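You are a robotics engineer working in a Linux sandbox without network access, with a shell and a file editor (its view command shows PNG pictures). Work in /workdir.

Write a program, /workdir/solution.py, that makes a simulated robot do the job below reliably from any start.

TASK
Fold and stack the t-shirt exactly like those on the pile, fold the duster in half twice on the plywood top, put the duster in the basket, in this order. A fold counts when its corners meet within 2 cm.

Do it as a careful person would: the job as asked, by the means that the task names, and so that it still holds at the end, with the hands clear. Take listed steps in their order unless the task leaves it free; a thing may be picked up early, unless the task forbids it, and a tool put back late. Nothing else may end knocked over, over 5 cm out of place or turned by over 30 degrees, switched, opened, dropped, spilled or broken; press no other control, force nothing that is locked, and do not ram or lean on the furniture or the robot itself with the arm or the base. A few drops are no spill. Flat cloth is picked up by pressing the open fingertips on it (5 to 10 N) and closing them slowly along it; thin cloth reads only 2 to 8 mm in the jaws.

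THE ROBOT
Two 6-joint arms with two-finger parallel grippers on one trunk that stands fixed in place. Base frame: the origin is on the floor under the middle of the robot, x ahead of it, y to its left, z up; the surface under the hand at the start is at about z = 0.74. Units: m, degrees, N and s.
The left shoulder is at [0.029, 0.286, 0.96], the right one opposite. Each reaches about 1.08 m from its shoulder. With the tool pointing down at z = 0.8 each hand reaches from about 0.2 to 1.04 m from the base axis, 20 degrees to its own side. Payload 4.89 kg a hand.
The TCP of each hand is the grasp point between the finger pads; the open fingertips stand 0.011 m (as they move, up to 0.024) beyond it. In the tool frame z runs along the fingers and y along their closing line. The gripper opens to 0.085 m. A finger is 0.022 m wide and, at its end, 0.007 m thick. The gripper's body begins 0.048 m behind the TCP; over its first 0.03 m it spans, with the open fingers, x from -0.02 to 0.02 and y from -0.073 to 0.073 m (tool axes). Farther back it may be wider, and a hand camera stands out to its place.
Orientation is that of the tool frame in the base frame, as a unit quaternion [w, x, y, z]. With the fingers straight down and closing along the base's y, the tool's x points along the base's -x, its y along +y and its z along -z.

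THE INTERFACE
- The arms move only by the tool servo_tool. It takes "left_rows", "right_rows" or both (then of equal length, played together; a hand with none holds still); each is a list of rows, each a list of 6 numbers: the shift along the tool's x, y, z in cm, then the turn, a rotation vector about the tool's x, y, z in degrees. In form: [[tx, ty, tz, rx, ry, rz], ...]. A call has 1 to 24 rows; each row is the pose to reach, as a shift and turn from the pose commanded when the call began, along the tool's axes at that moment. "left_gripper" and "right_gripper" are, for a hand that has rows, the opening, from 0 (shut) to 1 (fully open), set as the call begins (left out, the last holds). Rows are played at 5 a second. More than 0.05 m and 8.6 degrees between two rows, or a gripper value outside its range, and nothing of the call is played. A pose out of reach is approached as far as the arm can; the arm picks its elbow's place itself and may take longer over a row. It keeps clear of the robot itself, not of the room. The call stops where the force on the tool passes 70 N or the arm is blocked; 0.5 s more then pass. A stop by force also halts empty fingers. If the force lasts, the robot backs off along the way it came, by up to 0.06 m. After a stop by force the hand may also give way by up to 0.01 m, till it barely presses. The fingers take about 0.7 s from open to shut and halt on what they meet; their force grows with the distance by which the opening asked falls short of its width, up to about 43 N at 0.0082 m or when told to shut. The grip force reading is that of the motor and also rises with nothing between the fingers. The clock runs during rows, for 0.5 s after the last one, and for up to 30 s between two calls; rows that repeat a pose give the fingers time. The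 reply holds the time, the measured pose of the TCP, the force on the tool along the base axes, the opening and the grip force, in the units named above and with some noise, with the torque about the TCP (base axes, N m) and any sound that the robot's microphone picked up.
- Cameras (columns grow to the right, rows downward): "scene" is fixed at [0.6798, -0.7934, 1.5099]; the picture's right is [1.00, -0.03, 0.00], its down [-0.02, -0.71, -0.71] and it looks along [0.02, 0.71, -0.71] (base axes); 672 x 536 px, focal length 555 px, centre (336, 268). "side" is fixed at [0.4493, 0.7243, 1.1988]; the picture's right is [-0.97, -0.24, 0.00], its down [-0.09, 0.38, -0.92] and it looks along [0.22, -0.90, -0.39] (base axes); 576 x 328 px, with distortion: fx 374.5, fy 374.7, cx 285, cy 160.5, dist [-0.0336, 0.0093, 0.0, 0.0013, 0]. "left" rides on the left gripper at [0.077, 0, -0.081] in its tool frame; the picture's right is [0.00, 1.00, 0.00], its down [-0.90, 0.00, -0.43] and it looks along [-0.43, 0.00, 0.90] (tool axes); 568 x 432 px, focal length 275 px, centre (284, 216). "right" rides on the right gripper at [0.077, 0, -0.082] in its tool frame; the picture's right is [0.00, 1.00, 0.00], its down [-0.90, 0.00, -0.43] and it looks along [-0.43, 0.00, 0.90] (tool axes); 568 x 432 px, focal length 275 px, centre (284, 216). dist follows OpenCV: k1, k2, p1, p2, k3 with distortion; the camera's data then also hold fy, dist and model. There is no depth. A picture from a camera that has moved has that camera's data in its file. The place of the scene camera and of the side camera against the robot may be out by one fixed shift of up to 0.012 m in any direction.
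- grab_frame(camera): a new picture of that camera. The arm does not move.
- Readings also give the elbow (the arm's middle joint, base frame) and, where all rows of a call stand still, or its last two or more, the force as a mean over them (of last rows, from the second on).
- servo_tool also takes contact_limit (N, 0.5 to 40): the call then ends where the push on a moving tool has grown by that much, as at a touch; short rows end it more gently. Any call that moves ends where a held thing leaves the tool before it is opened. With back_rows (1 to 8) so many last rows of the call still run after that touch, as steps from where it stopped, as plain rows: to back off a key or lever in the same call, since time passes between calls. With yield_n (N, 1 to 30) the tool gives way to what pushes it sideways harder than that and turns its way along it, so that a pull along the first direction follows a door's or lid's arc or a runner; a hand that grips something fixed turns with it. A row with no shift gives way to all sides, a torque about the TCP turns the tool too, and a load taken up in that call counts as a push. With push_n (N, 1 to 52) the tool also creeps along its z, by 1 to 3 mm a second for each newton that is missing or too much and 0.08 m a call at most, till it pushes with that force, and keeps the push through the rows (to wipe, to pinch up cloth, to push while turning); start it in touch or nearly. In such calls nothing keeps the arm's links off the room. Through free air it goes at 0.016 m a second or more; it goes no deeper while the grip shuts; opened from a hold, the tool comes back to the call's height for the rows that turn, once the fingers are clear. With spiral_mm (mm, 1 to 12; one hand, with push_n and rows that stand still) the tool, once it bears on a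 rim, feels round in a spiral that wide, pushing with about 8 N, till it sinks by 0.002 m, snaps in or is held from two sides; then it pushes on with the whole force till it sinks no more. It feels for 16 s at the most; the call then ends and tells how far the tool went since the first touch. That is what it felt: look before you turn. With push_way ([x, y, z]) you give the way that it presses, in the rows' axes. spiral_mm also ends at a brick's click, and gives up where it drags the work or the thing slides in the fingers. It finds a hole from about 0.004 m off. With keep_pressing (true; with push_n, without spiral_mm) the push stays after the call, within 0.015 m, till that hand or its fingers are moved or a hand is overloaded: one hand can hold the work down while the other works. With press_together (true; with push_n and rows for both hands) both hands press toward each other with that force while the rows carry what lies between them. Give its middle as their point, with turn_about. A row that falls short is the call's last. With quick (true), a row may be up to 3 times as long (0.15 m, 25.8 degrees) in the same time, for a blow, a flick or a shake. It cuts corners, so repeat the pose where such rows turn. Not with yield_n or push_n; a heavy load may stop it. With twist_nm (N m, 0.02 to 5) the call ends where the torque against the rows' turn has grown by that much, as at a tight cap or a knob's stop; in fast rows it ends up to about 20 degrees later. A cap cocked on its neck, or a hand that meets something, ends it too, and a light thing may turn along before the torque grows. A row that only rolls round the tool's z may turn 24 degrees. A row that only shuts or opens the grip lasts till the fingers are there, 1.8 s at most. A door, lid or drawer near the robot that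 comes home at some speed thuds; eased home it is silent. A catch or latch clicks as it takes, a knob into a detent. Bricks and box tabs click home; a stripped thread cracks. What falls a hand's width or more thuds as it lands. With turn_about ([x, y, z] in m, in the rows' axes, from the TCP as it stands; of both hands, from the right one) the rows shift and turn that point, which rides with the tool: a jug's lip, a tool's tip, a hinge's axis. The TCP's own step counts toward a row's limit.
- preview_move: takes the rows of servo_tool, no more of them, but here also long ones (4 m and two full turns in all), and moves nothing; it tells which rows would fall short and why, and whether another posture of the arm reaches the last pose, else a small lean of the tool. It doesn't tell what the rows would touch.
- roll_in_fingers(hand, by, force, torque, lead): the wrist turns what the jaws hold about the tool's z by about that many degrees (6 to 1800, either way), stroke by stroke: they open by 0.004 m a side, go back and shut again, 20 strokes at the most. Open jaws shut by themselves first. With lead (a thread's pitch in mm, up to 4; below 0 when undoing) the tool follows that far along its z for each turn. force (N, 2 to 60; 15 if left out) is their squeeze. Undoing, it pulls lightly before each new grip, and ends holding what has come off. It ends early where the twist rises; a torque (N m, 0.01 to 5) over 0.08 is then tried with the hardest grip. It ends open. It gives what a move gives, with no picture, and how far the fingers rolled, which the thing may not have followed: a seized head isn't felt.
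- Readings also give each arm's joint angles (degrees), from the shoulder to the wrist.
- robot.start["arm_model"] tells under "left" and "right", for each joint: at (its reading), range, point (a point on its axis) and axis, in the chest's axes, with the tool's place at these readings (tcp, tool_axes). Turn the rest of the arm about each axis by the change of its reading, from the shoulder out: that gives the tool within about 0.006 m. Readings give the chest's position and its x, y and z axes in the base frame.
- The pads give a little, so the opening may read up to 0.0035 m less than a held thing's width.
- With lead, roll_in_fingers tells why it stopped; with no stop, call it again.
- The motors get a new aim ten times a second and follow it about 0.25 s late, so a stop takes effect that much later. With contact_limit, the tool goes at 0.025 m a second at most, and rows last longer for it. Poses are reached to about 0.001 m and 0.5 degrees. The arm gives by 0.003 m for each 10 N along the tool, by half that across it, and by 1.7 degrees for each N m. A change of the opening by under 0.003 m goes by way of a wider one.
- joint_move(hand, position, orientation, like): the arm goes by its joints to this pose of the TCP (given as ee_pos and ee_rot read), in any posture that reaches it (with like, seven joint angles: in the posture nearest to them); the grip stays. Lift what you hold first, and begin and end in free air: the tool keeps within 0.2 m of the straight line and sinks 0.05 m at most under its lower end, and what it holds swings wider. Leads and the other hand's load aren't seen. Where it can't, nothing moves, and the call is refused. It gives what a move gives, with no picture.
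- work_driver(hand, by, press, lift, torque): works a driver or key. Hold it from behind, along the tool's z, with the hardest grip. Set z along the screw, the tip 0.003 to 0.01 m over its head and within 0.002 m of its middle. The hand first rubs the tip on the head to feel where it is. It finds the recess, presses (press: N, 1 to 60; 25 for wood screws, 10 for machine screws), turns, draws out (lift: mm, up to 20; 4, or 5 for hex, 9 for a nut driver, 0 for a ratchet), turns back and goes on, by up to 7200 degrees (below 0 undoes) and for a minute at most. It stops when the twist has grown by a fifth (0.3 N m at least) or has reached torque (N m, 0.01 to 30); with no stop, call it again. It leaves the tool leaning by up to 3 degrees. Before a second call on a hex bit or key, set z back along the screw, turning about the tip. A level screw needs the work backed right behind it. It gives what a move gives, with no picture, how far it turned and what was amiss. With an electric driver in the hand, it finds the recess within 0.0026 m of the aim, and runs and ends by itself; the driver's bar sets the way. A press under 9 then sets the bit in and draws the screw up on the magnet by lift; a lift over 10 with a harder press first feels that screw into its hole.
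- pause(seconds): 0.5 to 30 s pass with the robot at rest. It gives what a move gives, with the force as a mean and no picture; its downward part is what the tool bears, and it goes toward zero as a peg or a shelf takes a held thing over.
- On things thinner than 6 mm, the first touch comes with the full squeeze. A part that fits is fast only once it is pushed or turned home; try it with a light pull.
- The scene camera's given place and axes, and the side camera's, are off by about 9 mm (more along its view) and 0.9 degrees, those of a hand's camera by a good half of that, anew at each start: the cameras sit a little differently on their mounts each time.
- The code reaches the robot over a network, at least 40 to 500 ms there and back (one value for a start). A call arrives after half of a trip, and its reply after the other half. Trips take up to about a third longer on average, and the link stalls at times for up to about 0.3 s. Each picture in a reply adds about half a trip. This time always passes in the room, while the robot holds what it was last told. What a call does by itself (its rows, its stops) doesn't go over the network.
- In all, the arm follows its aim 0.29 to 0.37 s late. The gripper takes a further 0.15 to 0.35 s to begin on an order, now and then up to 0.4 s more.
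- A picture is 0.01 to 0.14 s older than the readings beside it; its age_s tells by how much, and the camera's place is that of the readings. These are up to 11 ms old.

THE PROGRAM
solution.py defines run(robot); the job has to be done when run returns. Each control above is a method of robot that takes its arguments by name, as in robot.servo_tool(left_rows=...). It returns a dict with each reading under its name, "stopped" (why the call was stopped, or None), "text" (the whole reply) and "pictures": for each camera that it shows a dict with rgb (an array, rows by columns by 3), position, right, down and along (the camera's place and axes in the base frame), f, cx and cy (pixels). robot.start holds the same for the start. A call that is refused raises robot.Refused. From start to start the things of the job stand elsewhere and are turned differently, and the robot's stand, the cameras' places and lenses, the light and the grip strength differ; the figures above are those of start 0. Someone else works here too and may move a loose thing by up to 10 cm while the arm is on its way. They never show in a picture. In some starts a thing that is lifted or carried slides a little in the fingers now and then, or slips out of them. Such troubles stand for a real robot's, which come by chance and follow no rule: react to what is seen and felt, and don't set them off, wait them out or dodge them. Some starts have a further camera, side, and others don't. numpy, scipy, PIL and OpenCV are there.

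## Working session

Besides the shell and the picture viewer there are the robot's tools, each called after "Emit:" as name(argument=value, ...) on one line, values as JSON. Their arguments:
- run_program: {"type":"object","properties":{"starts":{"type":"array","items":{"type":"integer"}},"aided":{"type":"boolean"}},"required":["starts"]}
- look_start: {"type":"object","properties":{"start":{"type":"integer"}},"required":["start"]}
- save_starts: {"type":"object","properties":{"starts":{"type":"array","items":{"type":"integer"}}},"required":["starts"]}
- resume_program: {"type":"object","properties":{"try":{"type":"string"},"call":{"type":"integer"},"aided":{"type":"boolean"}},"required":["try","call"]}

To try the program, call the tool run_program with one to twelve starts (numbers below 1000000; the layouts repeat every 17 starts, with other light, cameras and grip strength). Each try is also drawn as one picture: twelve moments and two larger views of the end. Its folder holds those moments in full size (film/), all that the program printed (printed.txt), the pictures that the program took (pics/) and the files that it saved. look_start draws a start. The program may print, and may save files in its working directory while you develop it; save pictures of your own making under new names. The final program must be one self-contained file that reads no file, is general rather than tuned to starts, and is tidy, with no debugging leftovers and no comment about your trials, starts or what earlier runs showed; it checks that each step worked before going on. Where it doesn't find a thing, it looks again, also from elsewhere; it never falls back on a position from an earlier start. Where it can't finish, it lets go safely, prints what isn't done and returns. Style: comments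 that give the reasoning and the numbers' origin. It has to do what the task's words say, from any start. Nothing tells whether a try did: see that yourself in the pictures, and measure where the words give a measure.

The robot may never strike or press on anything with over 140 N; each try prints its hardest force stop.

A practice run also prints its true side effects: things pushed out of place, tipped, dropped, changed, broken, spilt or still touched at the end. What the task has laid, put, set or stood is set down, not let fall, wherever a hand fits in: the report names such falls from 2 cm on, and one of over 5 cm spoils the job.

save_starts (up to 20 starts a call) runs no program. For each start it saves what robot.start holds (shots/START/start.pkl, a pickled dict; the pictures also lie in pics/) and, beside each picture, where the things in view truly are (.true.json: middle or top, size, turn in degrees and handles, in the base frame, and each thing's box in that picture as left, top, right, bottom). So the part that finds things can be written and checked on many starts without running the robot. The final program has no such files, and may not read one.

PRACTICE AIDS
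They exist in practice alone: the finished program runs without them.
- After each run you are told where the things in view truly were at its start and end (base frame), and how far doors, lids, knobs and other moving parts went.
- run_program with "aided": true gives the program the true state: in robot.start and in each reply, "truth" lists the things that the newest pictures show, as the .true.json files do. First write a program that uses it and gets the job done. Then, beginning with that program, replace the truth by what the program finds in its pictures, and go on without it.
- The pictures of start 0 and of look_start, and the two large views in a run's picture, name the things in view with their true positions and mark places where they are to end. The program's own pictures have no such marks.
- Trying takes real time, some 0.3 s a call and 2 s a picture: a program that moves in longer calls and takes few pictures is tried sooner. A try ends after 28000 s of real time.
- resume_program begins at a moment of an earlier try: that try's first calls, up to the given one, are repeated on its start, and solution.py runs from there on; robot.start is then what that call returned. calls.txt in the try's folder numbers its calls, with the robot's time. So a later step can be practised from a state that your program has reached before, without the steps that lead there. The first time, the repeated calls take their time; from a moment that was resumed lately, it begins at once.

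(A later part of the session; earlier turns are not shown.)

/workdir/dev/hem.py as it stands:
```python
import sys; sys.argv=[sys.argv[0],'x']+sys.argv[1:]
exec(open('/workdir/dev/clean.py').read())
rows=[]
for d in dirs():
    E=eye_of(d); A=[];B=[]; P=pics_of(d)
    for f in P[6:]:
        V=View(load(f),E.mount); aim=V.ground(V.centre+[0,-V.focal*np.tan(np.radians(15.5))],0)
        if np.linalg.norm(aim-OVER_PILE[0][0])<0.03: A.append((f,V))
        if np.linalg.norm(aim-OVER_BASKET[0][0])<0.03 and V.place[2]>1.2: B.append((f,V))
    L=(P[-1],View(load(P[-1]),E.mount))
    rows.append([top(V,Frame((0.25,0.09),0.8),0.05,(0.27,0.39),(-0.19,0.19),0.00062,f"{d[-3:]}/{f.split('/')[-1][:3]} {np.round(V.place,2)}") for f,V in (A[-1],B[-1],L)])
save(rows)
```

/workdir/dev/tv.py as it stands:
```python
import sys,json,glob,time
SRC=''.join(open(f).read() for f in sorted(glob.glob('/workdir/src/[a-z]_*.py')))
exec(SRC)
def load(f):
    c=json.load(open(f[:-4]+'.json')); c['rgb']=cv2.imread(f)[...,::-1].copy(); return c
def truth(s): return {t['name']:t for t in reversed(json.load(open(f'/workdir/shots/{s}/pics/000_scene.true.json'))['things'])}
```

Emit:
run_program(starts=[872,875,876,881])

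```text
start 872: the program ran to its end; ended at 307 s after 115 calls; force stops 0; side effects: none; picture: runs/044_start872/film.png
truly, at the start (base frame, m): orange t-shirt middle [0.594, -0.445, 0.742]; duster middle [0.826, 0.069, 0.745]; wash basket top [0.827, 0.068, 0.744], turned -92.0 degrees; basket middle [0.827, 0.068, 0.767], turned -92.0 degrees; folded orange t-shirt middle [0.434, 0.091, 0.769], turned -89.0 degrees; folded orange t-shirt middle [0.451, 0.096, 0.749], turned -91.0 degrees
truly, at the end (base frame, m): orange t-shirt middle [0.422, 0.09, 0.791]; duster middle [0.818, 0.075, 0.749]; wash basket top [0.827, 0.068, 0.744], turned -92.0 degrees; basket middle [0.827, 0.068, 0.767], turned -92.0 degrees; light switch rocker middle [1.034, 0.0, 1.193], turned to 7.0 degrees (shut -7.0, open 7.0); folded orange t-shirt middle [0.433, 0.091, 0.769], turned -89.0 degrees; folded orange t-shirt middle [0.451, 0.096, 0.749], turned -91.0 degrees
truly, parts that move: light switch rocker turns from -7 (shut) to 7 (open) degrees: 7 at the start, 7 to 7 on the way, 7 at the end
Done: fold and stack the t-shirt
Done: fold the duster twice
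Done: put the duster in the basket

start 875: the program ran to its end; ended at 350 s after 132 calls; force stops 0; side effects: none; picture: runs/044_start875/film.png
truly, at the start (base frame, m): orange t-shirt middle [0.595, -0.445, 0.742]; duster middle [0.852, 0.066, 0.745]; plywood top top [0.63, -0.675, 0.74], turned -90.0 degrees; wash basket top [0.853, 0.064, 0.744], turned -86.0 degrees; folded orange t-shirt middle [0.433, 0.091, 0.769], turned -89.0 degrees; folded orange t-shirt middle [0.451, 0.096, 0.749], turned -91.0 degrees
truly, at the end (base frame, m): orange t-shirt middle [0.42, 0.091, 0.791]; duster middle [0.845, 0.068, 0.749]; plywood top top [0.63, -0.675, 0.74], turned -90.0 degrees; wash basket top [0.853, 0.064, 0.744], turned -86.0 degrees; basket middle [0.853, 0.064, 0.767], turned -86.0 degrees; light switch rocker middle [1.034, 0.0, 1.193], turned to 7.0 degrees (shut -7.0, open 7.0); folded orange t-shirt middle [0.433, 0.091, 0.769], turned -89.0 degrees; folded orange t-shirt middle [0.451, 0.096, 0.749], turned -91.0 degrees
truly, parts that move: light switch rocker turns from -7 (shut) to 7 (open) degrees: 7 at the start, 7 to 7 on the way, 7 at the end
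Done: fold and stack the t-shirt
Done: fold the duster twice
Done: put the duster in the basket

start 876: the program ran to its end; ended at 337 s after 127 calls; force stops 0; side effects: none; picture: runs/044_start876/film.png
truly, at the start (base frame, m): orange t-shirt middle [0.595, -0.475, 0.742]; duster middle [0.803, 0.104, 0.745]; plywood top top [0.63, -0.675, 0.74], turned -90.0 degrees; wash basket top [0.804, 0.103, 0.744], turned -91.0 degrees; folded orange t-shirt middle [0.434, 0.091, 0.769], turned -89.0 degrees; folded orange t-shirt middle [0.451, 0.096, 0.749], turned -91.0 degrees; basket middle [0.804, 0.103, 0.767], turned -91.0 degrees
truly, at the end (base frame, m): orange t-shirt middle [0.422, 0.089, 0.791]; duster middle [0.795, 0.099, 0.749]; plywood top top [0.63, -0.675, 0.74], turned -90.0 degrees; wash basket top [0.804, 0.103, 0.744], turned -91.0 degrees; basket middle [0.804, 0.103, 0.767], turned -91.0 degrees; folded orange t-shirt middle [0.433, 0.091, 0.769], turned -89.0 degrees; folded orange t-shirt middle [0.451, 0.096, 0.749], turned -91.0 degrees; light switch rocker middle [1.034, 0.0, 1.193], turned to 7.0 degrees (shut -7.0, open 7.0)
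truly, parts that move: light switch rocker turns from -7 (shut) to 7 (open) degrees: 7 at the start, 7 to 7 on the way, 7 at the end
Done: fold and stack the t-shirt
Done: fold the duster twice
Done: put the duster in the basket

start 881: the program ran to its end; ended at 297 s after 128 calls; force stops 0; side effects: none; picture: runs/044_start881/film.png
truly, at the start (base frame, m): orange t-shirt middle [0.596, -0.475, 0.742]; duster middle [0.817, 0.082, 0.745]; plywood top top [0.63, -0.675, 0.74], turned -90.0 degrees; wash basket top [0.818, 0.081, 0.744], turned -91.0 degrees; folded orange t-shirt middle [0.434, 0.091, 0.769], turned -89.0 degrees; folded orange t-shirt middle [0.451, 0.096, 0.749], turned -91.0 degrees
truly, at the end (base frame, m): orange t-shirt middle [0.423, 0.088, 0.792]; duster middle [0.809, 0.078, 0.749]; wash basket top [0.818, 0.081, 0.744], turned -91.0 degrees; basket middle [0.818, 0.081, 0.767], turned -91.0 degrees; folded orange t-shirt middle [0.433, 0.091, 0.769], turned -89.0 degrees; folded orange t-shirt middle [0.451, 0.096, 0.749], turned -91.0 degrees; light switch rocker middle [1.034, 0.0, 1.193], turned to 7.0 degrees (shut -7.0, open 7.0)
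truly, parts that move: light switch rocker turns from -7 (shut) to 7 (open) degrees: 7 at the start, 7 to 7 on the way, 7 at the end
Done: fold and stack the t-shirt
Done: fold the duster twice
Done: put the duster in the basket
```

```bash
cd /workdir; n=$(ls runs | tail -1 | cut -c1-3); echo $n; python3 dev/clean.py stack $n 2>&1 | tail; cp tmp/m.png tmp/m_stack.png; python3 dev/clean.py duster $n 2>&1 | tail; cp tmp/m.png tmp/m_duster.png; python3 dev/hem.py $n; cp tmp/m.png tmp/m1.png
```

```text
044
044_start872 [3.9, 0.2, -6.7, 5.7, -6.2, -7.1] 111: 1 | 129: 11 | 150: 9
044_start875 [-2.6, -3.9, 0.4, -8.7, -3.8, 8.0] 119: 2 | 147: 15 | 167: 14
044_start876 [3.6, -3.1, 4.2, 3.5, 4.9, -14.2] 124: 5 | 142: 14 | 162: 16
044_start881 [-0.2, -4.8, -4.8, 3.9, -3.9, -3.1] 120: 1 | 138: 15 | 158: 14
```

View /workdir/tmp/m_stack.png

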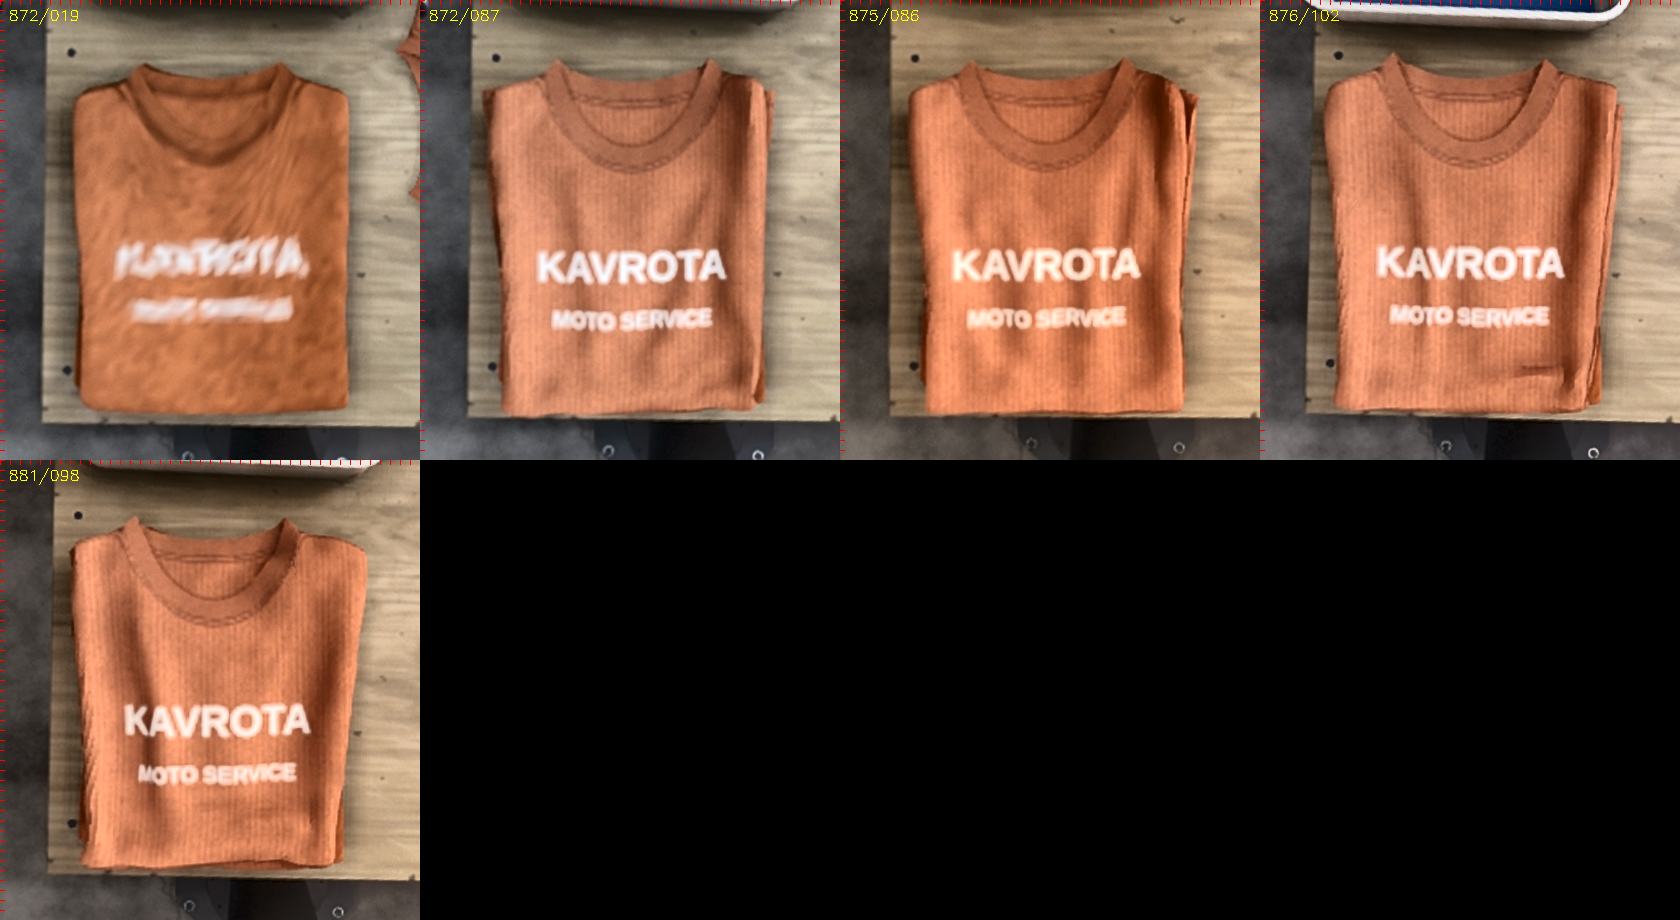

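View /workdir/tmp/m1.png

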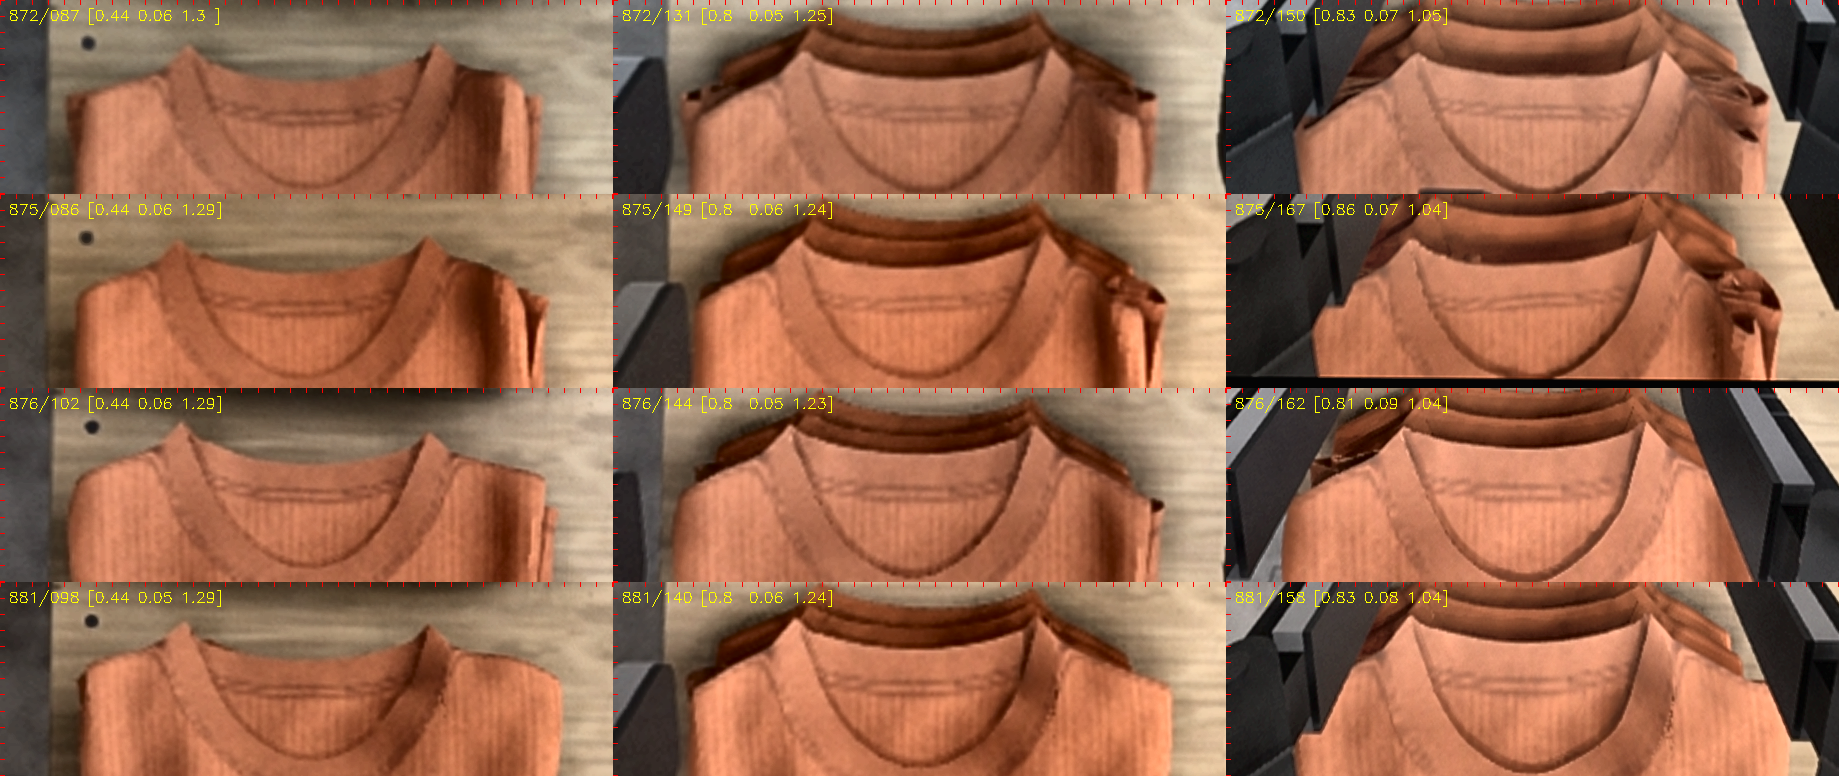

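View /workdir/tmp/m_duster.png

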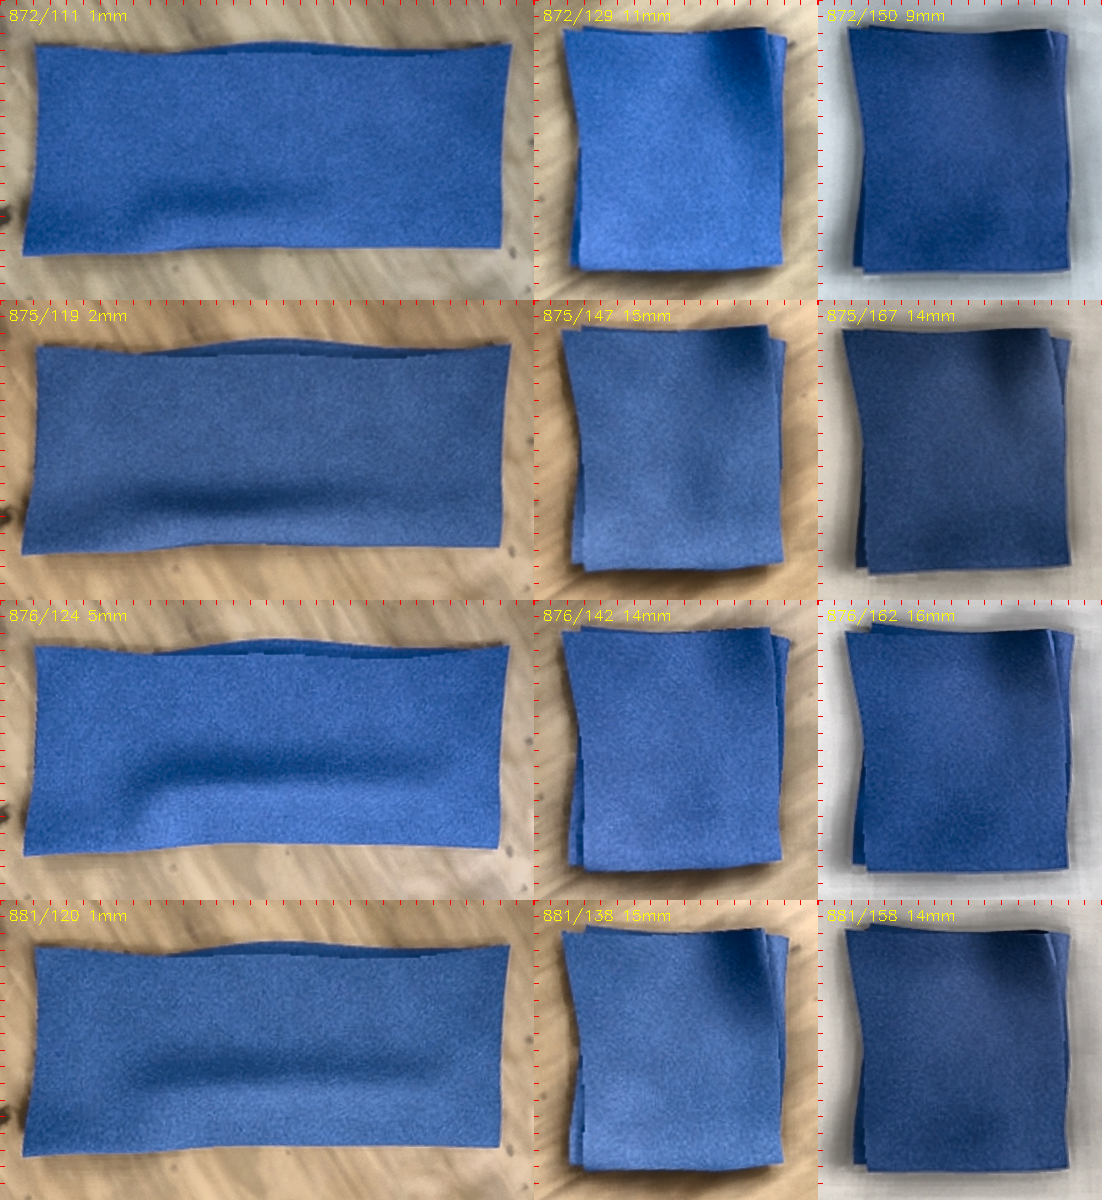

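```bash
cd /workdir; cat src/[a-z]_*.py | cmp - solution.py && echo "clean build"; python3 -m py_compile solution.py && wc -l solution.py; grep -nE "^(import|from) " solution.py; grep -niE "open\(|pickle|imread|imwrite|truth|debug|trial[s ]|earlier run|start [0-9]" solution.py | cut -c1-120; for s in 872 875; do grep grab_frame runs/044_start$s/calls.txt | awk '{printf "%s ",$1}'; echo; done
```

```text
clean build
1085 solution.py
10:from collections import namedtuple
11:from contextlib import suppress
12:from functools import partial
14:import cv2
15:import numpy as np
16:from scipy.optimize import least_squares
17:from scipy.spatial import cKDTree
18:from scipy.spatial.transform import Rotation
361:            values = np.array([sample(detail, View(picture, trial * play).pixels(spots, 0.002))
367:            return np.array([(disagreement(trial + step) - disagreement(trial - step)) / 0.2
2 4 6 8 10 12 14 16 18 29 31 42 44 46 48 63 65 68 82 84 97 99 101 109 115 
2 4 6 8 10 12 14 16 18 29 31 42 44 46 49 63 65 68 90 92 114 116 118 126 132 
```

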